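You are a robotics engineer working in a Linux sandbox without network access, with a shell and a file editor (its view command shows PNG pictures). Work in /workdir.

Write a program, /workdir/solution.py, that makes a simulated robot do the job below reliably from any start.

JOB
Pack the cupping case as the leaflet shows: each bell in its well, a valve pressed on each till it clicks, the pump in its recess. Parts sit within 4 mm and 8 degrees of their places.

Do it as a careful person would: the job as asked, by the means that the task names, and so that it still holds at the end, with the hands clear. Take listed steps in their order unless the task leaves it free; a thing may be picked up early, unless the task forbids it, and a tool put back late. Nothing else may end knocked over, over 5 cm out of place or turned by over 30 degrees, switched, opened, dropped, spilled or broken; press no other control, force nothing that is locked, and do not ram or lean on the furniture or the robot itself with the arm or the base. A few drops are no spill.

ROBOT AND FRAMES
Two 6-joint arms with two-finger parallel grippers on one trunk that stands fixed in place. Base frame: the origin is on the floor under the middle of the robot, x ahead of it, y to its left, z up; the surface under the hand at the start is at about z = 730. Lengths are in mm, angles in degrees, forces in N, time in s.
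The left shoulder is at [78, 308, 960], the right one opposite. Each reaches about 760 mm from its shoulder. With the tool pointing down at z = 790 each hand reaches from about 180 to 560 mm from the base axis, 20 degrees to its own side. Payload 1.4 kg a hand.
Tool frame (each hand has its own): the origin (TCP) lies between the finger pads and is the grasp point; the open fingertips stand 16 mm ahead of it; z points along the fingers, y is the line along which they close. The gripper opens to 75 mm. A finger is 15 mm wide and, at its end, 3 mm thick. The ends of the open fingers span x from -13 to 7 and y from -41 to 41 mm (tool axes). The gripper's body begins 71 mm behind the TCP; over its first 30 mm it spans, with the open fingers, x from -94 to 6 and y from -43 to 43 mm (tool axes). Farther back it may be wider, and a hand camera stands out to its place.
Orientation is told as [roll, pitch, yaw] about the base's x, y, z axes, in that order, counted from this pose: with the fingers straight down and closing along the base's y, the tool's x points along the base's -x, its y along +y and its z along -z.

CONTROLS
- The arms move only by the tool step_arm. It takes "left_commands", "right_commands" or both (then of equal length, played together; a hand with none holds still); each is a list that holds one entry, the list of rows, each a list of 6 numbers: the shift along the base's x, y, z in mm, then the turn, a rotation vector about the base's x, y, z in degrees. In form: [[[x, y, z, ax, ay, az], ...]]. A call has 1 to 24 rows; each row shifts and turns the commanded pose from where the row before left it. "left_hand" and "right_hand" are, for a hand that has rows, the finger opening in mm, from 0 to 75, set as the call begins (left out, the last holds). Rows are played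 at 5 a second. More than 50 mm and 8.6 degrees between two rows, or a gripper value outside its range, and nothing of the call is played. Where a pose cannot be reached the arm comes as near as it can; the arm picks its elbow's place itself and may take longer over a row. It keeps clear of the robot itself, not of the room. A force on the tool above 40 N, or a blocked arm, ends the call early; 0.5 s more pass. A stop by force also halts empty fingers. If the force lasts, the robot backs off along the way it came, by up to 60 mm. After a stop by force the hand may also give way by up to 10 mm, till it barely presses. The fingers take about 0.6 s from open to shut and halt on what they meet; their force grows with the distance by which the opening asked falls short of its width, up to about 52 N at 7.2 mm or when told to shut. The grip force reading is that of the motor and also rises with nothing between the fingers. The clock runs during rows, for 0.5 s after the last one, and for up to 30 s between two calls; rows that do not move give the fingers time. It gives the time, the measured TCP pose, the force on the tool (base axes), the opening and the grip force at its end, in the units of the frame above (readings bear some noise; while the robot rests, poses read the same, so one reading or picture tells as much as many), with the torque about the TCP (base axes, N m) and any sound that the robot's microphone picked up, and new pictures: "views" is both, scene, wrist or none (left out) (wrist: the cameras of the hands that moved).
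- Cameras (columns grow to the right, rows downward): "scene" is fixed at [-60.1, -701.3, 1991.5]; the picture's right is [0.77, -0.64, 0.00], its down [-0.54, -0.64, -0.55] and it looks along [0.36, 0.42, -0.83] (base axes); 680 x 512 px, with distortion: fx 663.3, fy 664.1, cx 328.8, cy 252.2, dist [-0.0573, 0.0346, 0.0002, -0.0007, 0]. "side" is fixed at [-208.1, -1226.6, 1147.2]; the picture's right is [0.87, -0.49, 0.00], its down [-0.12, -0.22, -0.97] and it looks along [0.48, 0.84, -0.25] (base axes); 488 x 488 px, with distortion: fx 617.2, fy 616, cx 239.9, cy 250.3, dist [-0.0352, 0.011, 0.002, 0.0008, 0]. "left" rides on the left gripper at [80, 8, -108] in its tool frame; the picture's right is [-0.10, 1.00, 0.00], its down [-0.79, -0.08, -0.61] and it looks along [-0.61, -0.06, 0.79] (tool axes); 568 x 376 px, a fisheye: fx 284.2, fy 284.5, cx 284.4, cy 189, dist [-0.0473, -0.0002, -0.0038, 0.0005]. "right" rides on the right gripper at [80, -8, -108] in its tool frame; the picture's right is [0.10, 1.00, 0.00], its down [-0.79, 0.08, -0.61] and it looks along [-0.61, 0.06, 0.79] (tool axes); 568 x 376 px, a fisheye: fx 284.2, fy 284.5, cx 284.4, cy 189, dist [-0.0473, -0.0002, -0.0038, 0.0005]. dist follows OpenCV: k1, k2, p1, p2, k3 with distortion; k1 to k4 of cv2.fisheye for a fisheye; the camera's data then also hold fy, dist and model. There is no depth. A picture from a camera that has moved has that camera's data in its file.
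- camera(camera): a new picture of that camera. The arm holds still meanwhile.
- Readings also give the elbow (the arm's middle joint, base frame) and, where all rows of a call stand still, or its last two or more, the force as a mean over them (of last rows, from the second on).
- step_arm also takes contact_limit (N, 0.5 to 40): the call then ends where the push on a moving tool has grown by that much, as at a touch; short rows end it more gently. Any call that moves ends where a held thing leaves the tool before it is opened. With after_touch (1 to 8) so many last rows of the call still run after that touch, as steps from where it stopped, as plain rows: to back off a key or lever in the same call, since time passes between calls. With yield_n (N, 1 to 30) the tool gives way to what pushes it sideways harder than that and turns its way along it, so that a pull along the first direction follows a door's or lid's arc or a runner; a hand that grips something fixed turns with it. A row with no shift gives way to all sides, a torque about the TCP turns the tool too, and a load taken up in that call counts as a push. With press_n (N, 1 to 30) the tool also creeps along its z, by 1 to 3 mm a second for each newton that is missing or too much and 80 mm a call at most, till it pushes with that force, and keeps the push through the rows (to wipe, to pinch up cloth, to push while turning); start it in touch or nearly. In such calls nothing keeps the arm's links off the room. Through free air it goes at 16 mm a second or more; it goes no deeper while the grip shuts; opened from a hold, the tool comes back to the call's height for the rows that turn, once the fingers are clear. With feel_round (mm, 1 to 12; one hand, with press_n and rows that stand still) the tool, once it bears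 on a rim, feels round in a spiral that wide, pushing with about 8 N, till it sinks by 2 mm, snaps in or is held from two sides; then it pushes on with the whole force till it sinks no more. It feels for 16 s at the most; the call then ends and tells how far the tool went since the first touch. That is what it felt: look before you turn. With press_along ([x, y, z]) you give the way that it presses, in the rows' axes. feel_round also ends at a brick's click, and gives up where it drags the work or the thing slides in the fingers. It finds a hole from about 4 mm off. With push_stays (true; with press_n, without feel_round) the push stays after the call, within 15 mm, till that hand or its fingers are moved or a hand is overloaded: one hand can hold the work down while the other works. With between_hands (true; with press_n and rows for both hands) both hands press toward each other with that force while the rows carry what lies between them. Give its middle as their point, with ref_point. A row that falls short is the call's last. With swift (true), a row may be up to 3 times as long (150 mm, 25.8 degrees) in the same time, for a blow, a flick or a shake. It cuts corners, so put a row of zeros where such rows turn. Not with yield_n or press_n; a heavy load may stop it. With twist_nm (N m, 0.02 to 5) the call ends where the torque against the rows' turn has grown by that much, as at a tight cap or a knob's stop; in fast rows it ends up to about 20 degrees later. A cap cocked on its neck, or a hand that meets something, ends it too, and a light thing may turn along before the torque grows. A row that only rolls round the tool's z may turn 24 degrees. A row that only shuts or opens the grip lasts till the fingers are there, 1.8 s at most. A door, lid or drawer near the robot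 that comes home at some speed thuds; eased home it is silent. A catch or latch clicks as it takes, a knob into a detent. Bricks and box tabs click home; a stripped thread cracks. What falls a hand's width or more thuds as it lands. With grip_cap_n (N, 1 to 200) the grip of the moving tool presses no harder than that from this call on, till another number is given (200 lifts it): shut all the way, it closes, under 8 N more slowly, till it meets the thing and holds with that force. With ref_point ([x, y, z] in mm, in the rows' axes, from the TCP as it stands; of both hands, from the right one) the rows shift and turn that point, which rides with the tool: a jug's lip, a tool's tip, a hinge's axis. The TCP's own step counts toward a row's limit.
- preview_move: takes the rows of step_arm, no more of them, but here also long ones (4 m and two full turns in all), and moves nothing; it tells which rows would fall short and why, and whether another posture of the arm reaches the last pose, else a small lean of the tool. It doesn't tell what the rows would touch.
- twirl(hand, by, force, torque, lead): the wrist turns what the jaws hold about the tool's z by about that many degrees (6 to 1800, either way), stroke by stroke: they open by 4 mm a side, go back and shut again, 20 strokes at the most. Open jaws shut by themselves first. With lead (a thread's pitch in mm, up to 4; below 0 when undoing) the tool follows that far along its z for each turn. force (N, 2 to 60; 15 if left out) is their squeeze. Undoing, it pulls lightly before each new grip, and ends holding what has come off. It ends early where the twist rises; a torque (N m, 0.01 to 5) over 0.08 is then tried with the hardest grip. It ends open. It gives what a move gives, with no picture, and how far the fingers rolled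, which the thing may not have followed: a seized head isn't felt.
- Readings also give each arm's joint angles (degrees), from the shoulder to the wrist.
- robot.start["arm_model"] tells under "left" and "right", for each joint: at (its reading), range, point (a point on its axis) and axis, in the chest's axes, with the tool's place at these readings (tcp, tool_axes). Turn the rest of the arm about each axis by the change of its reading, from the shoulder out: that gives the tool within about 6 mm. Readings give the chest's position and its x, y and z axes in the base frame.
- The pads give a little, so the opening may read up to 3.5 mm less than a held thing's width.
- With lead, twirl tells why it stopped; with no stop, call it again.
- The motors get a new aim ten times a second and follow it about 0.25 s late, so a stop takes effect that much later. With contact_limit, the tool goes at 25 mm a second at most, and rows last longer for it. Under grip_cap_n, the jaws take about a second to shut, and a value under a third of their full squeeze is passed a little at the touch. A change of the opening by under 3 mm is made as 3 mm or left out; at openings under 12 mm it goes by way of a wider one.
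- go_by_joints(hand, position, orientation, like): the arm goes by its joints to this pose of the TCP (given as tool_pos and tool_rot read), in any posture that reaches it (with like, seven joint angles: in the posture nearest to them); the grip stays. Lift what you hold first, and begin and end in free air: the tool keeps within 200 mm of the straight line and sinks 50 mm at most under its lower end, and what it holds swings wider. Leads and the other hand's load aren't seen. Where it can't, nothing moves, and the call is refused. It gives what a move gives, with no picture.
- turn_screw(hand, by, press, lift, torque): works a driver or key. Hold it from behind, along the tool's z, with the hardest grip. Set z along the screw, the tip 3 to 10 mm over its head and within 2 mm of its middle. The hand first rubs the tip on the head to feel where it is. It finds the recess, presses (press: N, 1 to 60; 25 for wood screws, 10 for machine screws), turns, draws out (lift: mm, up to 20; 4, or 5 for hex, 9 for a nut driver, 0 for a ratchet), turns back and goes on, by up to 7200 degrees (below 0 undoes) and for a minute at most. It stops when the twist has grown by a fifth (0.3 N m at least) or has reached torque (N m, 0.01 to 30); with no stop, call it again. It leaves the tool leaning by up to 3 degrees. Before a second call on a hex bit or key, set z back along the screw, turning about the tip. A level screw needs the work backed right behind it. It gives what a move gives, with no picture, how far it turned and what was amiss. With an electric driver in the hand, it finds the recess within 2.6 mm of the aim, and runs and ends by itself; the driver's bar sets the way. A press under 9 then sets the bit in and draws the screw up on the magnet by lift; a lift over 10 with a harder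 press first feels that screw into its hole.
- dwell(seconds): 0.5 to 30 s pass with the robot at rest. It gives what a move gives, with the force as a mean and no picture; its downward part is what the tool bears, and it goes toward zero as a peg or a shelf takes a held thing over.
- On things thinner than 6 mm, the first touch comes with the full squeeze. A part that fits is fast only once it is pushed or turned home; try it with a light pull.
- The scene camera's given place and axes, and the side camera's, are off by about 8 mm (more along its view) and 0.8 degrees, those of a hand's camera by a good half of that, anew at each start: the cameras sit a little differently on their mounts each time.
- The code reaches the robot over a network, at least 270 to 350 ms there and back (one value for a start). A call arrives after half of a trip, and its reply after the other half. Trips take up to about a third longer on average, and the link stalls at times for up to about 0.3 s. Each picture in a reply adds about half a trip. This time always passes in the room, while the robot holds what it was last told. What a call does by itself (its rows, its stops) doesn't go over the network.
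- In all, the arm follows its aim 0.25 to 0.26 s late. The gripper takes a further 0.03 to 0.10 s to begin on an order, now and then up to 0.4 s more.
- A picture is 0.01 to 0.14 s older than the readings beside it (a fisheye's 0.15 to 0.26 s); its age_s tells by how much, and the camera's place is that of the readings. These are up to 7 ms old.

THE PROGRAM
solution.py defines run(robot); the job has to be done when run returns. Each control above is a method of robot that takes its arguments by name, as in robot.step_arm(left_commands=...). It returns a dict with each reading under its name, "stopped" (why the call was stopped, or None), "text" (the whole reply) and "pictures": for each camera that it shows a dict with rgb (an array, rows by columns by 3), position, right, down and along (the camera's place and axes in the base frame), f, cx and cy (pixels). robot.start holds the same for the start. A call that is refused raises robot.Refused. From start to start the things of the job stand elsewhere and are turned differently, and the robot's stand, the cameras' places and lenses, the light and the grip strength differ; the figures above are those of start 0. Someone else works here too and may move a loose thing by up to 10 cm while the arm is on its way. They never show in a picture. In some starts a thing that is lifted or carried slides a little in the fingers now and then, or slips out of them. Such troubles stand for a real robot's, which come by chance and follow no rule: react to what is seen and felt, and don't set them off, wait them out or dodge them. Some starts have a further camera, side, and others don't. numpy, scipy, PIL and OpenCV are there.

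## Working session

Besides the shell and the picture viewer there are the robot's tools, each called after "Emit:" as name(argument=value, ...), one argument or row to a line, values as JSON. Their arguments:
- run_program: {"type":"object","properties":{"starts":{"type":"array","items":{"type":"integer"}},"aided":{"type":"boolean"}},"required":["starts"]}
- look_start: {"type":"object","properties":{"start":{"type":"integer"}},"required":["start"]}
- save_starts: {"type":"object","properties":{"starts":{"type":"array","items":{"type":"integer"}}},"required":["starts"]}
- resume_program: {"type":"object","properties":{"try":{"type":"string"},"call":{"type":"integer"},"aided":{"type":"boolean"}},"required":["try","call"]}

Start 0 reads:
t: 0.0
left_tool_pos: [371.2, 456.4, 950.2]
left_tool_rot: [0.8, -0.1, 0.1]
left_ft_force: [0.2, -0.3, -0.2]
left_ft_torque: [0.04, 0.0, 0.02]
left_gripper_width: 74.9
left_grasp_force: 0.1
left_joint angles: [-23.4, 25.6, 0.0, 79.9, 74.0, 90.7, -23.4]
left_elbow: [182.9, 353.1, 1198.1]
right_tool_pos: [315.9, -235.8, 984.5]
right_tool_rot: [0.2, 0.0, 0.1]
right_ft_force: [-0.8, -0.1, -0.2]
right_ft_torque: [-0.03, -0.02, 0.02]
right_gripper_width: 74.9
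right_grasp_force: 0.1
right_joint angles: [12.0, 7.5, 0.0, 95.6, 76.9, 89.8, 11.9]
right_elbow: [113.0, -288.9, 1222.0]
chest position: [-0.1, -0.1, 960.0]
chest axes: [[1.0, 0.0, 0.0], [0.0, 1.0, 0.0], [0.0, 0.0, 1.0]]
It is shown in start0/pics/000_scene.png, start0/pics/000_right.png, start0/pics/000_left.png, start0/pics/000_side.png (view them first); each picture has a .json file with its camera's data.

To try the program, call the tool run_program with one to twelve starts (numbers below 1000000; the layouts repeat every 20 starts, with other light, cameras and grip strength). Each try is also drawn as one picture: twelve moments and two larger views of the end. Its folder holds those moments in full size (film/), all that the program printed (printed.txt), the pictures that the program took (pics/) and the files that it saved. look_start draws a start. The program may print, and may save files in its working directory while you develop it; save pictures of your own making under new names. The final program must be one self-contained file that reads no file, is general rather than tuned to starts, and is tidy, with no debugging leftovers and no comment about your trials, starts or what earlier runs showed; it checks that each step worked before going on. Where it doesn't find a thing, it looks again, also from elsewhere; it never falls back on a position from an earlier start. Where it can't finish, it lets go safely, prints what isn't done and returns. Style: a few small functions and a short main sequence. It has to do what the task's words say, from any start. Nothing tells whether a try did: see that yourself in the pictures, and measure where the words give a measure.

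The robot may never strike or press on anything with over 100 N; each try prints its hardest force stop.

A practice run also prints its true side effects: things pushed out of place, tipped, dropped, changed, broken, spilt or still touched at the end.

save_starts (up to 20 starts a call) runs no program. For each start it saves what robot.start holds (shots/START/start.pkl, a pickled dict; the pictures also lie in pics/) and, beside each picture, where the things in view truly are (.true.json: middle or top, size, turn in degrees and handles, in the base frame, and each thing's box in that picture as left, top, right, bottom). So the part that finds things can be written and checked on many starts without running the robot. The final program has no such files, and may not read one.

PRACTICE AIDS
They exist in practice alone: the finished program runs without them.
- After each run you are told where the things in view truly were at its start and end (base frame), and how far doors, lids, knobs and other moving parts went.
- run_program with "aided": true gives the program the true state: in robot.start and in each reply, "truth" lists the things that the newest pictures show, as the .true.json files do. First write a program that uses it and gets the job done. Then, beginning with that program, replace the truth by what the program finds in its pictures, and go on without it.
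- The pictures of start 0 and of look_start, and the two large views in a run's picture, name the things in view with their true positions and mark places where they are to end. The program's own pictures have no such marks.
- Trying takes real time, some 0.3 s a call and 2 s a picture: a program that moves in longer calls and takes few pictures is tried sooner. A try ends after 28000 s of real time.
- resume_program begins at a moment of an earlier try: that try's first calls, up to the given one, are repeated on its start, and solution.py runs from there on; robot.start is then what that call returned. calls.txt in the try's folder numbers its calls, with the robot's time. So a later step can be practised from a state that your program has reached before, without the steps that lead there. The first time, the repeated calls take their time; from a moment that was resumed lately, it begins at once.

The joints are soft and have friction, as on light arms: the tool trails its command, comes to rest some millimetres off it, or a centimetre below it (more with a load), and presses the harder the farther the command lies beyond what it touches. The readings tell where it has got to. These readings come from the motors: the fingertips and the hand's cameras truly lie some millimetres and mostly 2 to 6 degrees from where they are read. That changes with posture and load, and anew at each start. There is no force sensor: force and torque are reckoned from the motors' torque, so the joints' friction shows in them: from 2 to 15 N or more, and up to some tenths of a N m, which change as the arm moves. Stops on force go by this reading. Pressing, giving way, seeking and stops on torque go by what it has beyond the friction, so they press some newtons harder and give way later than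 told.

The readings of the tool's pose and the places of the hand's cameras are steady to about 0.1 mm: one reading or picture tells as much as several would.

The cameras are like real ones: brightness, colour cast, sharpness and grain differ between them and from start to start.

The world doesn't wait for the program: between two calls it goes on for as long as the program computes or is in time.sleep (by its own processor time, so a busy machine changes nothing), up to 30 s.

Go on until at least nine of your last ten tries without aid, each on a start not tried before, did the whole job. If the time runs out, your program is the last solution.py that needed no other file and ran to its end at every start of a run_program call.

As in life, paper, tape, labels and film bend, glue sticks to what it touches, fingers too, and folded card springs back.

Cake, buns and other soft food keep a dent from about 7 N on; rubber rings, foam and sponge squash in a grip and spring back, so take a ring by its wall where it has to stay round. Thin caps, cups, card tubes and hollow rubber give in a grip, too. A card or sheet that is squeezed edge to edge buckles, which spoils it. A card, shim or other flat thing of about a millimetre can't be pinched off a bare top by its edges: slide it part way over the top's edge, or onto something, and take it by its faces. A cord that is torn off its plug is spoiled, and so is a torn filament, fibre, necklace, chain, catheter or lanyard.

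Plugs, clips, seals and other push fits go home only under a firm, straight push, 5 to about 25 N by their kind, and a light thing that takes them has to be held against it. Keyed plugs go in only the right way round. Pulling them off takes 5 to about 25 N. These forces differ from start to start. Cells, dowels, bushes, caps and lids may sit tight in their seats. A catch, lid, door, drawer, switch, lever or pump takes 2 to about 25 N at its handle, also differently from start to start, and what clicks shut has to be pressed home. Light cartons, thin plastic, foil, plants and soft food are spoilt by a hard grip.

```bash
cd /workdir; ls -laR . | head -50; cat start0/pics/*.json; nproc; free -g; python3 -V; pip list 2>/dev/null
```

```text
.:
total 16
drwxr-xr-x  4 agent agent 4096 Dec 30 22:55 .
drwxr-xr-x 22 root  root  4096 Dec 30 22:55 ..
drwxr-xr-x  2 agent agent 4096 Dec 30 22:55 pics
drwxr-xr-x  3 agent agent 4096 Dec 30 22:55 start0

./pics:
total 8
drwxr-xr-x 2 agent agent 4096 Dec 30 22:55 .
drwxr-xr-x 4 agent agent 4096 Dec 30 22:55 ..

./start0:
total 12
drwxr-xr-x 3 agent agent 4096 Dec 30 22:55 .
drwxr-xr-x 4 agent agent 4096 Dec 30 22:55 ..
drwxr-xr-x 2 agent agent 4096 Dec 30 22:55 pics

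./start0/pics:
total 1516
drwxr-xr-x 2 agent agent   4096 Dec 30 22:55 .
drwxr-xr-x 3 agent agent   4096 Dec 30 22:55 ..
-rw-r--r-- 1 agent agent    274 Jan  1  1970 000_left.json
-rw-r--r-- 1 agent agent 315289 Jan  1  1970 000_left.png
-rw-r--r-- 1 agent agent    273 Jan  1  1970 000_right.json
-rw-r--r-- 1 agent agent 333338 Jan  1  1970 000_right.png
-rw-r--r-- 1 agent agent    274 Jan  1  1970 000_scene.json
-rw-r--r-- 1 agent agent 533267 Jan  1  1970 000_scene.png
-rw-r--r-- 1 agent agent    274 Jan  1  1970 000_side.json
-rw-r--r-- 1 agent agent 337831 Jan  1  1970 000_side.png
{"position": [290.7, 463.0, 1057.6], "right": [0.0955, 0.9953, 0.0159], "down": [0.785, -0.0851, 0.6137], "along": [0.6121, -0.0462, -0.7894], "f": 284.2, "cx": 284.4, "cy": 189.0, "fy": 284.5, "dist": [-0.0473, -0.0002, -0.0038, 0.0005], "model": "fisheye", "age_s": 0.164}{"position": [235.9, -242.9, 1092.0], "right": [-0.0991, 0.995, 0.005], "down": [0.7861, 0.0752, 0.6135], "along": [0.6101, 0.0647, -0.7897], "f": 284.2, "cx": 284.4, "cy": 189.0, "fy": 284.5, "dist": [-0.0473, -0.0002, -0.0038, 0.0005], "model": "fisheye", "age_s": 0.172}{"position": [-60.1, -701.3, 1991.5], "right": [0.7658, -0.6431, 0.0], "down": [-0.535, -0.6371, -0.5549], "along": [0.3568, 0.4249, -0.8319], "f": 663.3, "cx": 328.8, "cy": 252.2, "fy": 664.1, "dist": [-0.0573, 0.0346, 0.0002, -0.0007, 0], "model": "radial", "age_s": 0.04}{"position": [-208.1, -1226.6, 1147.2], "right": [0.8692, -0.4945, 0.0], "down": [-0.1226, -0.2155, -0.9688], "along": [0.4791, 0.842, -0.2479], "f": 617.2, "cx": 239.9, "cy": 250.3, "fy": 616.0, "dist": [-0.0352, 0.011, 0.002, 0.0008, 0], "model": "radial", "age_s": 0.024}2
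               total        used        free      shared  buff/cache   available
Mem:               3           0           3           0           0           3
Swap:              0           0           0
Python 3.13.15
```

View /workdir/start0/pics/000_scene.png

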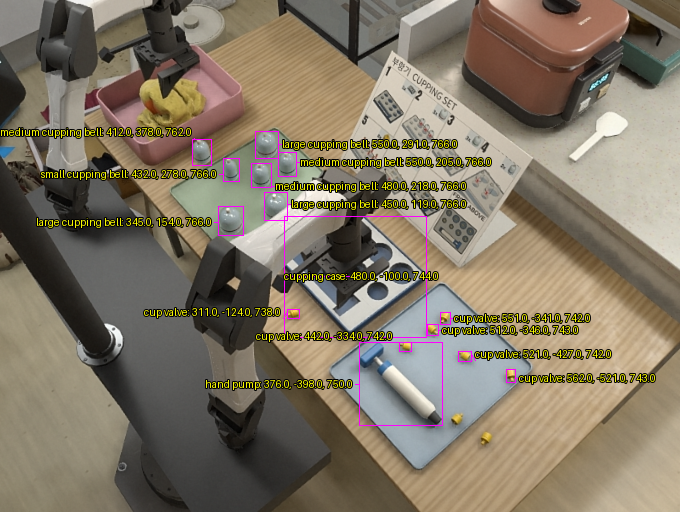

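View /workdir/start0/pics/000_right.png

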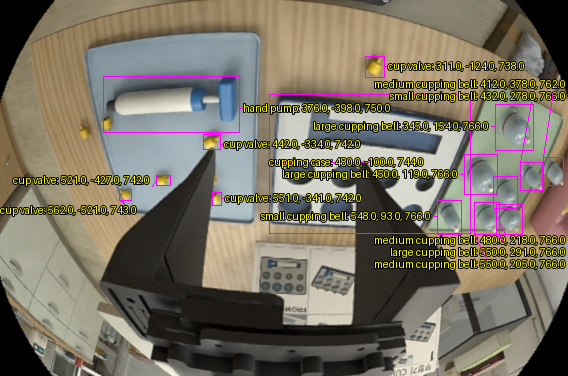

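View /workdir/start0/pics/000_left.png

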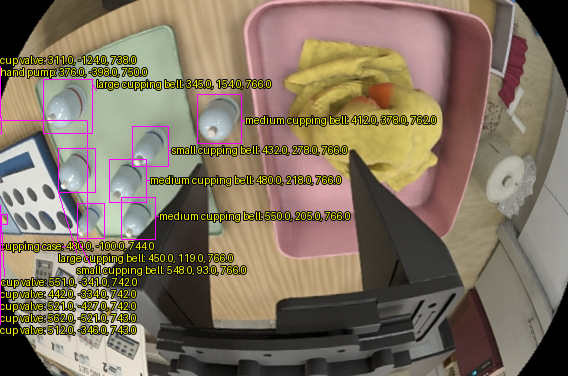

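View /workdir/start0/pics/000_side.png

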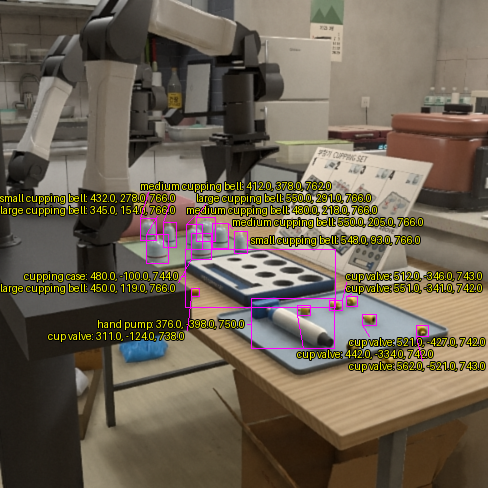

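Emit:
save_starts(
  starts=[0,1,2,3,4,5,6,7,8,9,10,11,12,13,14,15,16,17,18,19],
)

```text
shots/0: start.pkl, pics/000_scene.true.json, pics/000_right.true.json, pics/000_left.true.json, pics/000_side.true.json
shots/1: start.pkl, pics/000_scene.true.json, pics/000_right.true.json, pics/000_left.true.json, pics/000_side.true.json
shots/2: start.pkl, pics/000_scene.true.json, pics/000_right.true.json, pics/000_left.true.json, pics/000_side.true.json
shots/3: start.pkl, pics/000_scene.true.json, pics/000_right.true.json, pics/000_left.true.json, pics/000_side.true.json
shots/4: start.pkl, pics/000_scene.true.json, pics/000_right.true.json, pics/000_left.true.json, pics/000_side.true.json
shots/5: start.pkl, pics/000_scene.true.json, pics/000_right.true.json, pics/000_left.true.json, pics/000_side.true.json
shots/6: start.pkl, pics/000_scene.true.json, pics/000_right.true.json, pics/000_left.true.json, pics/000_side.true.json
shots/7: start.pkl, pics/000_scene.true.json, pics/000_right.true.json, pics/000_left.true.json, pics/000_side.true.json
shots/8: start.pkl, pics/000_scene.true.json, pics/000_right.true.json, pics/000_left.true.json, pics/000_side.true.json
shots/9: start.pkl, pics/000_scene.true.json, pics/000_right.true.json, pics/000_left.true.json, pics/000_side.true.json
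shots/10: start.pkl, pics/000_scene.true.json, pics/000_right.true.json, pics/000_left.true.json, pics/000_side.true.json
shots/11: start.pkl, pics/000_scene.true.json, pics/000_right.true.json, pics/000_left.true.json, pics/000_side.true.json
shots/12: start.pkl, pics/000_scene.true.json, pics/000_right.true.json, pics/000_left.true.json, pics/000_side.true.json
shots/13: start.pkl, pics/000_scene.true.json, pics/000_right.true.json, pics/000_left.true.json, pics/000_side.true.json
shots/14: start.pkl, pics/000_scene.true.json, pics/000_right.true.json, pics/000_left.true.json, pics/000_side.true.json
shots/15: start.pkl, pics/000_scene.true.json, pics/000_right.true.json, pics/000_left.true.json, pics/000_side.true.json
shots/16: start.pkl, pics/000_scene.true.json, pics/000_right.true.json, pics/000_left.true.json, pics/000_side.true.json
shots/17: start.pkl, pics/000_scene.true.json, pics/000_right.true.json, pics/000_left.true.json, pics/000_side.true.json
shots/18: start.pkl, pics/000_scene.true.json, pics/000_right.true.json, pics/000_left.true.json, pics/000_side.true.json
shots/19: start.pkl, pics/000_scene.true.json, pics/000_right.true.json, pics/000_left.true.json, pics/000_side.true.json
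```

Emit:
look_start(
  start=1,
)

```text
t: 0.0
left_tool_pos: [299.2, 403.0, 1007.7]
left_tool_rot: [0.6, 0.0, 0.1]
left_ft_force: [-0.4, -0.2, -0.4]
left_ft_torque: [0.04, 0.0, 0.0]
left_gripper_width: 75.0
left_grasp_force: 0.1
left_joint angles: [-19.7, 6.4, 0.0, 91.5, 81.9, 90.6, -19.6]
left_elbow: [106.9, 317.0, 1221.9]
right_tool_pos: [293.7, -262.9, 1011.2]
right_tool_rot: [0.2, -0.1, 0.1]
right_ft_force: [-0.7, 0.1, -0.4]
right_ft_torque: [0.03, 0.0, 0.0]
right_gripper_width: 75.0
right_grasp_force: 0.1
right_joint angles: [7.5, 2.0, 0.0, 95.5, 82.4, 89.8, 7.4]
right_elbow: [89.0, -296.1, 1223.7]
chest position: [-0.0, 0.0, 959.9]
chest axes: [[1.0, 0.0, 0.0], [0.0, 1.0, 0.0], [0.0, 0.0, 1.0]]
pictures: runs/002_start1/pics/000_scene.png, runs/002_start1/pics/000_right.png, runs/002_start1/pics/000_left.png, runs/002_start1/pics/000_side.png
```

```bash
cd /workdir; ls -R shots/0 runs; cat shots/0/pics/000_scene.true.json; echo; python3 -c "
import pickle
d=pickle.load(open('shots/0/start.pkl','rb'))
for k,v in d.items():
    if k=='pictures':
        for c,p in v.items(): print(c,{a:(b if a!='rgb' else b.shape) for a,b in p.items()})
    else: print(k,repr(v))
"; python3 -c "
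import cv2,scipy,numpy,PIL;print(cv2.__version__,scipy.__version__,numpy.__version__,PIL.__version__)"; python3 -c "import matplotlib"; python3 -c "import torch"; python3 -c "import sklearn"; which gcc g++ cc
```

```text
runs:
002_start1

runs/002_start1:
pics

runs/002_start1/pics:
000_left.json
000_left.png
000_right.json
000_right.png
000_scene.json
000_scene.png
000_side.json
000_side.png

shots/0:
pics
start.pkl

shots/0/pics:
000_left.json
000_left.png
000_left.true.json
000_right.json
000_right.png
000_right.true.json
000_scene.json
000_scene.png
000_scene.true.json
000_side.json
000_side.png
000_side.true.json
{"time_s": 0.0, "things": [{"name": "cupping case", "centre": [480.0, -100.0, 744.0], "size": [290.0, 225.0, 28.0], "yaw": -90.0, "tilt": 0, "foot_top_z": [730.0, 758.0], "box": [284, 216, 426, 337]}, {"name": "medium cupping bell", "centre": [480.0, 218.0, 766.0], "size": [44.0, 44.0, 64.0], "yaw": -10.0, "tilt": 0, "foot_top_z": [734.0, 798.0], "box": [251, 163, 271, 187]}, {"name": "large cupping bell", "centre": [345.0, 154.0, 766.0], "size": [54.0, 54.0, 64.0], "yaw": 147.0, "tilt": 0, "foot_top_z": [734.0, 798.0], "box": [218, 206, 243, 235]}, {"name": "large cupping bell", "centre": [550.0, 291.0, 766.0], "size": [54.0, 54.0, 64.0], "yaw": 0.0, "tilt": 0, "foot_top_z": [734.0, 798.0], "box": [255, 131, 278, 158]}, {"name": "large cupping bell", "centre": [450.0, 119.0, 766.0], "size": [54.0, 54.0, 64.0], "yaw": 0.0, "tilt": 0, "foot_top_z": [734.0, 798.0], "box": [264, 192, 287, 220]}, {"name": "small cupping bell", "centre": [548.0, 93.0, 766.0], "size": [34.0, 34.0, 64.0], "yaw": -124.0, "tilt": 0, "foot_top_z": [734.0, 798.0]}, {"name": "small cupping bell", "centre": [432.0, 278.0, 766.0], "size": [34.0, 34.0, 64.0], "yaw": -17.0, "tilt": 0, "foot_top_z":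 [734.0, 798.0], "box": [223, 158, 239, 181]}, {"name": "medium cupping bell", "centre": [550.0, 205.0, 766.0], "size": [44.0, 44.0, 64.0], "yaw": 0.0, "tilt": 0, "foot_top_z": [734.0, 798.0], "box": [278, 152, 296, 176]}, {"name": "medium cupping bell", "centre": [412.0, 378.0, 762.0], "size": [44.0, 44.0, 64.0], "yaw": -72.0, "tilt": 0, "foot_top_z": [730.0, 794.0], "box": [192, 139, 211, 165]}, {"name": "hand pump", "centre": [376.0, -398.0, 750.0], "size": [198.0, 56.0, 32.0], "yaw": 92.0, "tilt": 0, "foot_top_z": [734.0, 766.0], "box": [359, 342, 442, 425]}, {"name": "cup valve", "centre": [551.0, -341.0, 742.0], "size": [17.0, 17.0, 23.0], "yaw": -69.0, "tilt": 90, "foot_top_z": [732.0, 752.0], "box": [440, 312, 450, 324]}, {"name": "cup valve", "centre": [442.0, -334.0, 742.0], "size": [17.0, 17.0, 23.0], "yaw": -146.0, "tilt": 90, "foot_top_z": [732.0, 752.0], "box": [399, 342, 411, 351]}, {"name": "cup valve", "centre": [521.0, -427.0, 742.0], "size": [17.0, 17.0, 23.0], "yaw": -167.0, "tilt": 90, "foot_top_z": [732.0, 752.0], "box": [458, 351, 471, 361]}, {"name": "cup valve", "centre": [562.0, -521.0, 743.0], "size": [17.0, 17.0, 23.0], "yaw": 145.0, "tilt": 90, "foot_top_z": [733.0, 753.0], "box": [506, 369, 515, 382]}, {"name": "cup valve", "centre": [311.0, -124.0, 738.0], "size": [17.0, 17.0, 23.0], "yaw": 160.0, "tilt": 90, "foot_top_z": [730.0, 747.0], "box": [287, 309, 299, 318]}, {"name": "cup valve", "centre": [512.0, -346.0, 743.0], "size": [17.0, 17.0, 23.0], "yaw": -178.0, "tilt": 90, "foot_top_z": [733.0, 753.0], "box": [427, 324, 438, 335]}]}
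stopped None
text 't: 0.0\nleft_tool_pos: [371.2, 456.4, 950.2]\nleft_tool_rot: [0.8, -0.1, 0.1]\nleft_ft_force: [0.2, -0.3, -0.2]\nleft_ft_torque: [0.04, 0.0, 0.02]\nleft_gripper_width: 74.9\nleft_grasp_force: 0.1\nleft_joint angles: [-23.4, 25.6, 0.0, 79.9, 74.0, 90.7, -23.4]\nleft_elbow: [182.9, 353.1, 1198.1]\nright_tool_pos: [315.9, -235.8, 984.5]\nright_tool_rot: [0.2, 0.0, 0.1]\nright_ft_force: [-0.8, -0.1, -0.2]\nright_ft_torque: [-0.03, -0.02, 0.02]\nright_gripper_width: 74.9\nright_grasp_force: 0.1\nright_joint angles: [12.0, 7.5, 0.0, 95.6, 76.9, 89.8, 11.9]\nright_elbow: [113.0, -288.9, 1222.0]\nchest position: [-0.1, -0.1, 960.0]\nchest axes: [[1.0, 0.0, 0.0], [0.0, 1.0, 0.0], [0.0, 0.0, 1.0]]'
t 0.0
left_tool_pos [371.2, 456.4, 950.2]
left_tool_rot [0.8, -0.1, 0.1]
left_ft_force [0.2, -0.3, -0.2]
left_ft_torque [0.04, 0.0, 0.02]
left_gripper_width 74.9
left_grasp_force 0.1
left_joint angles [-23.4, 25.6, 0.0, 79.9, 74.0, 90.7, -23.4]
left_elbow [182.9, 353.1, 1198.1]
right_tool_pos [315.9, -235.8, 984.5]
right_tool_rot [0.2, 0.0, 0.1]
right_ft_force [-0.8, -0.1, -0.2]
right_ft_torque [-0.03, -0.02, 0.02]
right_gripper_width 74.9
right_grasp_force 0.1
right_joint angles [12.0, 7.5, 0.0, 95.6, 76.9, 89.8, 11.9]
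right_elbow [113.0, -288.9, 1222.0]
chest position [-0.1, -0.1, 960.0]
chest axes [[1.0, 0.0, 0.0], [0.0, 1.0, 0.0], [0.0, 0.0, 1.0]]
scene {'position': array([ -60.1, -701.3, 1991.5]), 'right': array([ 0.7658, -0.6431,  0.    ]), 'down': array([-0.535 , -0.6371, -0.5549]), 'along': array([ 0.3568,  0.4249, -0.8319]), 'f': 663.3, 'cx': 328.8, 'cy': 252.2, 'fy': 664.1, 'dist': array([-0.0573,  0.0346,  0.0002, -0.0007,  0.    ]), 'model': 'radial', 'age_s': 0.04, 'rgb': (512, 680, 3)}
right {'position': array([ 235.9, -242.9, 1092. ]), 'right': array([-0.0991,  0.995 ,  0.005 ]), 'down': array([0.7861, 0.0752, 0.6135]), 'along': array([ 0.6101,  0.0647, -0.7897]), 'f': 284.2, 'cx': 284.4, 'cy': 189.0, 'fy': 284.5, 'dist': array([-0.0473, -0.0002, -0.0038,  0.0005]), 'model': 'fisheye', 'age_s': 0.172, 'rgb': (376, 568, 3)}
left {'position': array([ 290.7,  463. , 1057.6]), 'right': array([0.0955, 0.9953, 0.0159]), 'down': array([ 0.785 , -0.0851,  0.6137]), 'along': array([ 0.6121, -0.0462, -0.7894]), 'f': 284.2, 'cx': 284.4, 'cy': 189.0, 'fy': 284.5, 'dist': array([-0.0473, -0.0002, -0.0038,  0.0005]), 'model': 'fisheye', 'age_s': 0.164, 'rgb': (376, 568, 3)}
side {'position': array([ -208.1, -1226.6,  1147.2]), 'right': array([ 0.8692, -0.4945,  0.    ]), 'down': array([-0.1226, -0.2155, -0.9688]), 'along': array([ 0.4791,  0.842 , -0.2479]), 'f': 617.2, 'cx': 239.9, 'cy': 250.3, 'fy': 616.0, 'dist': array([-0.0352,  0.011 ,  0.002 ,  0.0008,  0.    ]), 'model': 'radial', 'age_s': 0.024, 'rgb': (488, 488, 3)}
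arm_model {'left': {'at': [-23.44, 25.61, 0.0, 79.9, 74.03, 90.72, -23.38], 'range': [[-148.0, 173.0], [-88.0, 118.0], [0.0, 0.0], [2.0, 175.0], [-88.0, 88.0], [2.0, 178.0], [-118.0, 118.0]], 'point': [[60.0, 300.0, -40.9], [78.4, 307.9, 0.0], [78.4, 307.9, 0.0], [183.0, 353.3, 238.1], [414.4, 453.6, 230.4], [451.1, 469.6, 156.7], [415.0, 454.4, 121.1]], 'axis': [[0.0, 0.0, -1.0], [-0.3978, 0.9175, 0.0], [0.0, 0.0, 0.0], [-0.3978, 0.9175, 0.0], [-0.3978, 0.9175, 0.0], [0.9174, 0.3978, 0.008], [-0.0024, -0.0147, 0.9999]], 'slides': [False, False, False, False, False, False, False], 'tcp': [371.3, 456.3, -10.0], 'tool_axes': [[-1.0, -0.0012, -0.0024], [-0.0012, 0.9999, 0.0147], [0.0024, 0.0147, -0.9999]]}, 'right': {'at': [11.99, 7.51, 0.0, 95.58, 76.89, 89.79, 11.93], 'range': [[-148.0, 173.0], [-88.0, 118.0], [0.0, 0.0], [2.0, 175.0], [-88.0, 88.0], [2.0, 178.0], [-118.0, 118.0]], 'point': [[60.0, -300.0, -40.9], [79.6, -295.8, 0.0], [79.6, -295.8, 0.0], [113.3, -288.7, 261.7], [360.0, -236.2, 264.7], [398.7, -228.1, 190.7], [360.0, -236.1, 155.4]], 'axis': [[0.0, 0.0, 1.0], [-0.2078, 0.9782, 0.0], [0.0, 0.0, 0.0], [-0.2078, 0.9782, 0.0], [-0.2078, 0.9782, 0.0], [-0.9782, -0.2078, -0.0004], [-0.0004, 0.0038, -1.0]], 'slides': [False, False, False, False, False, False, False], 'tcp': [316.0, -235.7, 24.4], 'tool_axes': [[-1.0, -0.0011, 0.0004], [-0.0011, 1.0, 0.0038], [-0.0004, 0.0038, -1.0]]}}
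4.12.0 1.16.1 2.3.5 12.3.0Traceback (most recent call last):
  File "<string>", line 1, in <module>
    import matplotlib
ModuleNotFoundError: No module named 'matplotlib'
Traceback (most recent call last):
  File "<string>", line 1, in <module>
    import torch
ModuleNotFoundError: No module named 'torch'
Traceback (most recent call last):
  File "<string>", line 1, in <module>
    import sklearn
ModuleNotFoundError: No module named 'sklearn'
which: no gcc in (/usr/local/sbin:/usr/local/bin:/usr/sbin:/usr/bin:/sbin:/bin)
which: no g++ in (/usr/local/sbin:/usr/local/bin:/usr/sbin:/usr/bin:/sbin:/bin)
which: no cc in (/usr/local/sbin:/usr/local/bin:/usr/sbin:/usr/bin:/sbin:/bin)
```

View /workdir/runs/002_start1/pics/000_scene.png

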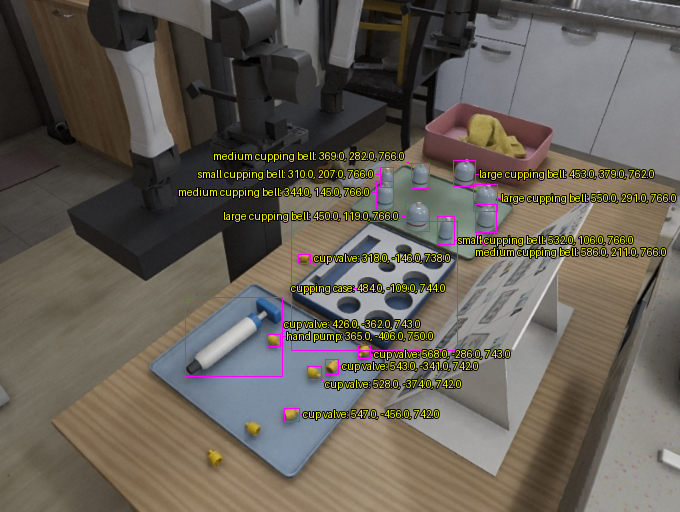

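```bash
cd /workdir; mkdir -p v; cat > sheet.py <<'E'
import cv2,numpy as np,sys
def sheet(files,out,cols=3,scale=1.0,labels=None):
    ims=[cv2.imread(f) if isinstance(f,str) else f for f in files]
    if scale!=1: ims=[cv2.resize(i,None,fx=scale,fy=scale,interpolation=cv2.INTER_CUBIC if scale>1 else cv2.INTER_AREA) for i in ims]
    h=max(i.shape[0] for i in ims);w=max(i.shape[1] for i in ims)
    rows=(len(ims)+cols-1)//cols
    S=np.zeros((rows*h,cols*w,3),np.uint8)
    for k,i in enumerate(ims):
        r,c=divmod(k,cols);S[r*h:r*h+i.shape[0],c*w:c*w+i.shape[1]]=i
        if labels: cv2.putText(S,str(labels[k]),(c*w+3,r*h+14),0,0.5,(0,0,0),3);cv2.putText(S,str(labels[k]),(c*w+3,r*h+14),0,0.5,(0,255,255),1)
    cv2.imwrite(out,S)
E
python3 -c "
from sheet import *
for k in range(0,20,6):
    sheet([f'shots/{i}/pics/000_scene.png' for i in range(k,min(20,k+6))],f'v/s{k}.png',3,labels=list(range(k,k+6)))
"
python3 - <<'E'
import json,pickle
for i in range(20):
    d=pickle.load(open(f'/workdir/shots/{i}/start.pkl','rb'))
    T={}
    for c in d['pictures']:
        for t in json.load(open(f'/workdir/shots/{i}/pics/000_{c}.true.json'))['things']:
            T[(t['name'],tuple(t['centre']))]=t
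    print('---',i,list(d['pictures']),d['pictures']['scene']['position'],d['pictures']['scene']['rgb'].shape,d['pictures']['scene']['f'],d['pictures']['right']['rgb'].shape,d['pictures']['right']['f'],d['pictures']['right']['model'])
    for n in sorted(set(k[0] for k in T)):
        print('  ',n,[tuple(int(x) for x in t['centre'])+(int(t['yaw']),int(t['tilt'])) for k,t in T.items() if k[0]==n], set(tuple(t['size']) for k,t in T.items() if k[0]==n))
E
```

```text
--- 0 ['scene', 'right', 'left', 'side'] [ -60.1 -701.3 1991.5] (512, 680, 3) 663.3 (376, 568, 3) 284.2 fisheye
   cup valve [(551, -341, 742, -69, 90), (442, -334, 742, -146, 90), (521, -427, 742, -167, 90), (562, -521, 743, 145, 90), (311, -124, 738, 160, 90), (512, -346, 743, -178, 90)] {(17.0, 17.0, 23.0)}
   cupping case [(480, -100, 744, -90, 0)] {(290.0, 225.0, 28.0)}
   hand pump [(376, -398, 750, 92, 0)] {(198.0, 56.0, 32.0)}
   large cupping bell [(345, 154, 766, 147, 0), (550, 291, 766, 0, 0), (450, 119, 766, 0, 0)] {(54.0, 54.0, 64.0)}
   medium cupping bell [(480, 218, 766, -10, 0), (550, 205, 766, 0, 0), (412, 378, 762, -72, 0)] {(44.0, 44.0, 64.0)}
   small cupping bell [(548, 93, 766, -124, 0), (432, 278, 766, -17, 0)] {(34.0, 34.0, 64.0)}
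--- 1 ['scene', 'right', 'left', 'side'] [ 857.  -767.9 1439.3] (512, 680, 3) 494.0 (376, 568, 3) 284.2 fisheye
   cup valve [(528, -374, 742, 96, 90), (543, -341, 742, -173, 90), (547, -456, 742, 148, 90), (568, -286, 743, 178, 90), (426, -362, 743, -95, 90), (318, -146, 738, -162, 90)] {(17.0, 17.0, 23.0)}
   cupping case [(484, -109, 744, -90, 0)] {(290.0, 225.0, 28.0)}
   hand pump [(365, -406, 750, 86, 0)] {(198.0, 56.0, 32.0)}
   large cupping bell [(453, 379, 762, -90, 0), (550, 291, 766, 0, 0), (450, 119, 766, 0, 0)] {(54.0, 54.0, 64.0)}
   medium cupping bell [(344, 145, 766, 90, 0), (586, 211, 766, 174, 0), (369, 282, 766, 85, 0)] {(44.0, 44.0, 64.0)}
   small cupping bell [(532, 106, 766, -92, 0), (310, 207, 766, 131, 0)] {(34.0, 34.0, 64.0)}
--- 2 ['scene', 'right', 'left', 'side'] [1208.1 -840.7 1535.8] (512, 680, 3) 663.3 (376, 568, 3) 284.2 fisheye
   cup valve [(345, -95, 738, 110, 90), (553, -270, 742, 91, 90), (528, -400, 742, 170, 90), (541, -468, 742, -23, 90), (306, -306, 742, 92, 90), (430, -256, 742, -138, 90)] {(17.0, 17.0, 23.0)}
   cupping case [(518, -46, 744, 95, 0)] {(290.0, 225.0, 28.0)}
   hand pump [(365, -356, 750, 86, 0)] {(198.0, 56.0, 32.0)}
   large cupping bell [(331, 154, 766, 178, 0), (550, 341, 766, 0, 0), (410, 171, 766, 87, 0)] {(54.0, 54.0, 64.0)}
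   medium cupping bell [(434, 289, 766, 43, 0), (550, 255, 766, 0, 0), (474, 432, 762, 31, 0)] {(44.0, 44.0, 64.0)}
   small cupping bell [(538, 157, 766, 167, 0), (313, 355, 766, 118, 0)] {(34.0, 34.0, 64.0)}
--- 3 ['scene', 'right', 'left', 'side'] [ -21.5 -406.4 1698.1] (512, 680, 3) 547.6 (376, 568, 3) 284.2 fisheye
   cup valve [(591, -143, 742, -92, 90), (479, -194, 742, 45, 90), (586, -307, 742, 140, 90), (613, -345, 745, 1, 0), (355, -209, 742, 143, 90), (568, -189, 742, -57, 90)] {(17.0, 17.0, 23.0)}
   cupping case [(530, 50, 744, -90, 0)] {(290.0, 225.0, 28.0)}
   hand pump [(417, -258, 750, 87, 0)] {(198.0, 56.0, 32.0)}
   large cupping bell [(400, 269, 766, 0, 0), (624, 438, 766, 42, 0), (500, 325, 766, -136, 0)] {(54.0, 54.0, 64.0)}
   medium cupping bell [(373, 360, 766, -177, 0), (600, 355, 766, 0, 0), (389, 454, 766, 0, 0)] {(44.0, 44.0, 64.0)}
   small cupping bell [(576, 294, 766, 111, 0), (462, 536, 762, 141, 0)] {(34.0, 34.0, 64.0)}
--- 4 ['scene', 'right', 'left', 'side'] [1281.8 -154.7 1411.6] (512, 680, 3) 570.0 (376, 568, 3) 284.2 fisheye
   cup valve [(531, -303, 742, 91, 90), (462, -390, 742, 176, 90), (525, -440, 742, 169, 90), (560, -495, 745, 0, 0), (401, -290, 742, -91, 90), (284, -222, 738, -179, 90)] {(17.0, 17.0, 23.0)}
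   cupping case [(488, -102, 744, -90, 0)] {(290.0, 225.0, 28.0)}
   hand pump [(365, -406, 750, 86, 0)] {(198.0, 56.0, 32.0)}
   large cupping bell [(342, 218, 766, -13, 0), (550, 291, 766, 0, 0), (450, 119, 766, 0, 0)] {(54.0, 54.0, 64.0)}
   medium cupping bell [(358, 303, 766, -92, 0), (530, 204, 766, -53, 0), (418, 303, 766, -176, 0)] {(44.0, 44.0, 64.0)}
   small cupping bell [(534, 123, 766, -177, 0), (332, 386, 762, -137, 0)] {(34.0, 34.0, 64.0)}
--- 5 ['scene', 'right', 'left', 'side'] [  63.3 -188.8 1818.5] (512, 680, 3) 564.0 (376, 568, 3) 284.2 fisheye
   cup valve [(453, -251, 742, 32, 90), (560, -275, 745, 0, 0), (560, -335, 745, 0, 0), (560, -395, 745, 0, 0), (530, -218, 742, -176, 90), (511, -277, 742, 48, 90)] {(17.0, 17.0, 23.0)}
   cupping case [(486, -1, 744, -91, 0)] {(290.0, 225.0, 28.0)}
   hand pump [(356, -280, 750, 109, 0)] {(198.0, 56.0, 32.0)}
   large cupping bell [(509, 201, 766, -75, 0), (566, 387, 766, 0, 0), (336, 369, 766, -169, 0)] {(54.0, 54.0, 64.0)}
   medium cupping bell [(324, 481, 762, -106, 0), (575, 286, 766, 95, 0), (490, 388, 766, -165, 0)] {(44.0, 44.0, 64.0)}
   small cupping bell [(580, 186, 766, -155, 0), (487, 478, 762, 164, 0)] {(34.0, 34.0, 64.0)}
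--- 6 ['scene', 'right', 'left', 'side'] [-268.4  583.  1997.9] (512, 680, 3) 663.3 (376, 568, 3) 284.2 fisheye
   cup valve [(510, -115, 745, 0, 0), (488, -196, 742, -128, 90), (489, -313, 743, 90, 90), (479, -274, 743, -153, 90), (463, -118, 742, 77, 90), (391, -187, 743, 125, 90)] {(17.0, 17.0, 23.0)}
   cupping case [(446, 98, 744, -88, 0)] {(290.0, 225.0, 28.0)}
   hand pump [(315, -206, 750, 86, 0)] {(198.0, 56.0, 32.0)}
   large cupping bell [(375, 467, 766, 34, 0), (500, 491, 766, 0, 0), (386, 301, 766, -155, 0)] {(54.0, 54.0, 64.0)}
   medium cupping bell [(367, 382, 766, 162, 0), (475, 384, 766, -105, 0), (282, 420, 766, -168, 0)] {(44.0, 44.0, 64.0)}
   small cupping bell [(538, 410, 766, 96, 0), (426, 565, 762, 169, 0)] {(34.0, 34.0, 64.0)}
--- 7 ['scene', 'right', 'left', 'side'] [ 917.6  349.7 1539.2] (512, 680, 3) 580.0 (376, 568, 3) 284.2 fisheye
   cup valve [(285, -180, 738, -124, 90), (508, -333, 743, -61, 90), (465, -510, 742, 90, 90), (510, -495, 745, 0, 0), (376, -305, 743, -88, 90), (465, -298, 743, -52, 90)] {(17.0, 17.0, 23.0)}
   cupping case [(471, -99, 744, -92, 0)] {(290.0, 225.0, 28.0)}
   hand pump [(315, -406, 750, 86, 0)] {(198.0, 56.0, 32.0)}
   large cupping bell [(300, 119, 766, 0, 0), (500, 291, 766, 0, 0), (400, 119, 766, 0, 0)] {(54.0, 54.0, 64.0)}
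   medium cupping bell [(389, 270, 766, 100, 0), (472, 207, 766, -176, 0), (309, 219, 766, -165, 0)] {(44.0, 44.0, 64.0)}
   small cupping bell [(466, 146, 766, -10, 0), (417, 375, 762, -55, 0)] {(34.0, 34.0, 64.0)}
--- 8 ['scene', 'right', 'left', 'side'] [ 354.  -845.8 1415. ] (512, 680, 3) 497.5 (376, 568, 3) 284.2 fisheye
   cup valve [(559, -288, 742, 87, 90), (609, -247, 742, 2, 90), (586, -325, 742, -149, 90), (593, -366, 742, -148, 90), (359, -108, 738, -90, 90), (553, -253, 742, 18, 90)] {(17.0, 17.0, 23.0)}
   cupping case [(538, -2, 744, -93, 0)] {(290.0, 225.0, 28.0)}
   hand pump [(415, -306, 750, 86, 0)] {(198.0, 56.0, 32.0)}
   large cupping bell [(515, 480, 762, 148, 0), (627, 378, 766, 161, 0), (526, 207, 766, -177, 0)] {(54.0, 54.0, 64.0)}
   medium cupping bell [(458, 386, 766, -159, 0), (620, 301, 766, 98, 0), (371, 378, 766, -73, 0)] {(44.0, 44.0, 64.0)}
   small cupping bell [(643, 203, 766, 142, 0), (390, 292, 766, 113, 0)] {(34.0, 34.0, 64.0)}
--- 9 ['scene', 'right', 'left', 'side'] [1073.  -133.8 1525.2] (512, 680, 3) 537.5 (376, 568, 3) 284.2 fisheye
   cup valve [(332, -155, 738, 176, 90), (388, -219, 742, -116, 90), (492, -361, 742, -38, 90), (510, -395, 745, 0, 0), (471, -189, 742, -16, 90), (254, -215, 742, 51, 90)] {(17.0, 17.0, 23.0)}
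   cupping case [(389, -7, 744, -177, 0)] {(290.0, 225.0, 28.0)}
   hand pump [(315, -306, 750, 86, 0)] {(198.0, 56.0, 32.0)}
   large cupping bell [(294, 278, 766, 114, 0), (500, 391, 766, 0, 0), (273, 366, 766, 98, 0)] {(54.0, 54.0, 64.0)}
   medium cupping bell [(256, 469, 762, -61, 0), (500, 305, 766, 0, 0), (434, 201, 766, 111, 0)] {(44.0, 44.0, 64.0)}
   small cupping bell [(535, 204, 766, -8, 0), (347, 388, 766, 7, 0)] {(34.0, 34.0, 64.0)}
--- 10 ['scene', 'right', 'left', 'side'] [1058.5 -417.1 1530.5] (512, 680, 3) 560.8 (376, 568, 3) 284.2 fisheye
   cup valve [(555, -289, 743, 115, 90), (437, -264, 742, 158, 90), (563, -423, 743, -161, 90), (537, -381, 743, 116, 90), (447, -190, 743, 145, 90), (315, -218, 742, 13, 90)] {(17.0, 17.0, 23.0)}
   cupping case [(480, -3, 744, -88, 0)] {(290.0, 225.0, 28.0)}
   hand pump [(365, -306, 750, 86, 0)] {(198.0, 56.0, 32.0)}
   large cupping bell [(319, 236, 766, 131, 0), (522, 387, 766, 161, 0), (450, 219, 766, 0, 0)] {(54.0, 54.0, 64.0)}
   medium cupping bell [(479, 295, 766, 95, 0), (550, 305, 766, 0, 0), (423, 488, 762, -18, 0)] {(44.0, 44.0, 64.0)}
   small cupping bell [(540, 242, 766, -94, 0), (347, 360, 766, 90, 0)] {(34.0, 34.0, 64.0)}
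--- 11 ['scene', 'right', 'left', 'side'] [ 526.8 -495.9 1588.2] (512, 680, 3) 423.6 (376, 568, 3) 284.2 fisheye
   cup valve [(247, -36, 738, 79, 90), (473, -161, 742, -99, 90), (487, -270, 742, -94, 90), (486, -313, 742, 139, 90), (244, 10, 738, 126, 90), (390, -234, 742, 59, 90)] {(17.0, 17.0, 23.0)}
   cupping case [(447, 46, 744, -91, 0)] {(290.0, 225.0, 28.0)}
   hand pump [(272, -194, 750, 93, 0)] {(198.0, 56.0, 32.0)}
   large cupping bell [(396, 287, 766, 172, 0), (500, 441, 766, 0, 0), (297, 360, 766, 25, 0)] {(54.0, 54.0, 64.0)}
   medium cupping bell [(400, 410, 766, 77, 0), (535, 376, 766, 78, 0), (442, 520, 762, 51, 0)] {(44.0, 44.0, 64.0)}
   small cupping bell [(474, 336, 766, 7, 0), (360, 528, 762, -13, 0)] {(34.0, 34.0, 64.0)}
--- 12 ['scene', 'right', 'left', 'side'] [1000.7 -764.9 1656.9] (512, 680, 3) 663.3 (376, 568, 3) 284.2 fisheye
   cup valve [(393, -135, 742, 86, 90), (434, -112, 742, -136, 90), (432, -261, 742, -137, 90), (446, -301, 745, 1, 0), (232, 11, 738, -48, 90), (230, -33, 738, -39, 90)] {(17.0, 17.0, 23.0)}
   cupping case [(380, 100, 744, -90, 0)] {(290.0, 225.0, 28.0)}
   hand pump [(272, -178, 750, 51, 0)] {(198.0, 56.0, 32.0)}
   large cupping bell [(377, 448, 766, -103, 0), (470, 492, 766, 45, 0), (260, 580, 762, 65, 0)] {(54.0, 54.0, 64.0)}
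   medium cupping bell [(233, 410, 766, 26, 0), (477, 389, 766, 98, 0), (356, 315, 766, 87, 0)] {(44.0, 44.0, 64.0)}
   small cupping bell [(450, 319, 766, 0, 0), (370, 515, 766, 79, 0)] {(34.0, 34.0, 64.0)}
--- 13 ['scene', 'right', 'left', 'side'] [ 604.8 -666.3 1585.7] (512, 680, 3) 459.2 (376, 568, 3) 284.2 fisheye
   cup valve [(444, -105, 742, -96, 90), (559, -138, 742, 122, 90), (516, -300, 742, -145, 90), (553, -206, 742, 172, 90), (555, -91, 742, 167, 90), (308, -160, 742, -57, 90)] {(17.0, 17.0, 23.0)}
   cupping case [(511, 122, 744, -85, 0)] {(290.0, 225.0, 28.0)}
   hand pump [(365, -206, 750, 86, 0)] {(198.0, 56.0, 32.0)}
   large cupping bell [(368, 410, 766, 67, 0), (575, 507, 766, -165, 0), (452, 349, 766, 2, 0)] {(54.0, 54.0, 64.0)}
   medium cupping bell [(456, 448, 766, 65, 0), (558, 410, 766, -1, 0), (405, 531, 766, -133, 0)] {(44.0, 44.0, 64.0)}
   small cupping bell [(555, 341, 766, 77, 0), (328, 489, 766, -71, 0)] {(34.0, 34.0, 64.0)}
--- 14 ['scene', 'right', 'left', 'side'] [1011.7  297.5 1482.8] (512, 680, 3) 568.9 (376, 568, 3) 284.2 fisheye
   cup valve [(205, -334, 742, -26, 90), (460, -375, 745, 0, 0), (460, -435, 745, 0, 0), (470, -524, 742, -61, 90), (229, -201, 738, 179, 90), (225, -139, 738, 66, 90)] {(17.0, 17.0, 23.0)}
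   cupping case [(386, -96, 744, -88, 0)] {(290.0, 225.0, 28.0)}
   hand pump [(332, -318, 750, -178, 0)] {(198.0, 56.0, 32.0)}
   large cupping bell [(389, 376, 762, -15, 0), (464, 289, 766, 79, 0), (270, 271, 766, 115, 0)] {(54.0, 54.0, 64.0)}
   medium cupping bell [(276, 176, 766, 15, 0), (433, 178, 766, 11, 0), (362, 218, 766, -139, 0)] {(44.0, 44.0, 64.0)}
   small cupping bell [(491, 217, 766, -75, 0), (263, 382, 762, 11, 0)] {(34.0, 34.0, 64.0)}
--- 15 ['scene', 'right', 'left', 'side'] [1117.3 -135.5 1515.5] (512, 680, 3) 531.0 (376, 568, 3) 284.2 fisheye
   cup valve [(543, -102, 742, -87, 90), (301, -84, 742, -97, 90), (560, -235, 745, 0, 0), (560, -295, 745, 0, 0), (509, -90, 742, 70, 90), (522, -187, 742, 147, 90)] {(17.0, 17.0, 23.0)}
   cupping case [(455, 89, 744, 8, 0)] {(290.0, 225.0, 28.0)}
   hand pump [(390, -163, 750, -79, 0)] {(198.0, 56.0, 32.0)}
   large cupping bell [(302, 579, 762, -103, 0), (570, 456, 766, -32, 0), (318, 389, 766, 51, 0)] {(54.0, 54.0, 64.0)}
   medium cupping bell [(471, 573, 762, 142, 0), (523, 358, 766, -46, 0), (422, 277, 766, 51, 0)] {(44.0, 44.0, 64.0)}
   small cupping bell [(568, 269, 766, 90, 0), (350, 475, 766, -1, 0)] {(34.0, 34.0, 64.0)}
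--- 16 ['scene', 'right', 'left', 'side'] [ -31.6 -702.3 1878. ] (512, 680, 3) 663.3 (376, 568, 3) 284.2 fisheye
   cup valve [(419, -205, 742, 150, 90), (476, -233, 742, 14, 90), (479, -368, 742, 95, 90), (505, -314, 742, -142, 90), (511, -139, 742, 124, 90), (257, -137, 742, 67, 90)] {(17.0, 17.0, 23.0)}
   cupping case [(455, 49, 744, -88, 0)] {(290.0, 225.0, 28.0)}
   hand pump [(315, -256, 750, 86, 0)] {(198.0, 56.0, 32.0)}
   large cupping bell [(278, 304, 766, 43, 0), (525, 428, 766, 133, 0), (400, 269, 766, 0, 0)] {(54.0, 54.0, 64.0)}
   medium cupping bell [(362, 357, 766, -15, 0), (500, 355, 766, 0, 0), (309, 433, 766, 152, 0)] {(44.0, 44.0, 64.0)}
   small cupping bell [(486, 287, 766, -43, 0), (465, 530, 762, -10, 0)] {(34.0, 34.0, 64.0)}
--- 17 ['scene', 'right', 'left', 'side'] [-177.7 -402.9 1635.5] (512, 680, 3) 530.8 (376, 568, 3) 284.2 fisheye
   cup valve [(428, -280, 742, -179, 90), (438, -327, 742, 29, 90), (443, -366, 742, 125, 90), (440, -457, 742, -177, 90), (373, -325, 742, -174, 90), (395, -238, 742, -116, 90)] {(17.0, 17.0, 23.0)}
   cupping case [(339, -54, 744, -170, 0)] {(290.0, 225.0, 28.0)}
   hand pump [(280, -354, 750, 88, 0)] {(198.0, 56.0, 32.0)}
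   large cupping bell [(225, 194, 766, 76, 0), (450, 341, 766, 0, 0), (357, 267, 766, -33, 0)] {(54.0, 54.0, 64.0)}
   medium cupping bell [(200, 420, 762, 4, 0), (450, 255, 766, 0, 0), (247, 288, 766, -91, 0)] {(44.0, 44.0, 64.0)}
   small cupping bell [(467, 145, 766, -167, 0), (412, 148, 766, -166, 0)] {(34.0, 34.0, 64.0)}
--- 18 ['scene', 'right', 'left', 'side'] [ 980.6  -70.4 1572.5] (512, 680, 3) 534.4 (376, 568, 3) 284.2 fisheye
   cup valve [(210, 7, 738, 11, 90), (334, -104, 743, 121, 90), (440, -233, 743, 173, 90), (460, -295, 745, 0, 0), (392, -95, 742, -109, 90), (234, -44, 738, -99, 90)] {(17.0, 17.0, 23.0)}
   cupping case [(397, 115, 744, -89, 0)] {(290.0, 225.0, 28.0)}
   hand pump [(265, -206, 750, 86, 0)] {(198.0, 56.0, 32.0)}
   large cupping bell [(258, 331, 766, 13, 0), (445, 524, 766, 33, 0), (387, 368, 766, -151, 0)] {(54.0, 54.0, 64.0)}
   medium cupping bell [(351, 438, 766, 90, 0), (478, 434, 766, 2, 0), (247, 410, 766, 169, 0)] {(44.0, 44.0, 64.0)}
   small cupping bell [(514, 332, 766, -72, 0), (405, 453, 766, 177, 0)] {(34.0, 34.0, 64.0)}
--- 19 ['scene', 'right', 'left', 'side'] [  25.  -644.4 1989. ] (512, 680, 3) 628.7 (376, 568, 3) 284.2 fisheye
   cup valve [(354, -106, 738, -4, 90), (368, -156, 738, 178, 90), (567, -428, 742, -28, 90), (610, -395, 745, 0, 0), (581, -187, 742, -27, 90), (616, -289, 742, 71, 90)] {(17.0, 17.0, 23.0)}
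   cupping case [(530, 0, 744, -90, 0)] {(290.0, 225.0, 28.0)}
   hand pump [(484, -290, 750, -5, 0)] {(198.0, 56.0, 32.0)}
   large cupping bell [(415, 291, 766, 171, 0), (597, 378, 766, -62, 0), (492, 482, 762, -95, 0)] {(54.0, 54.0, 64.0)}
   medium cupping bell [(520, 285, 766, -20, 0), (638, 277, 766, -95, 0), (500, 391, 766, 0, 0)] {(44.0, 44.0, 64.0)}
   small cupping bell [(619, 213, 766, -39, 0), (506, 215, 766, 69, 0)] {(34.0, 34.0, 64.0)}
```

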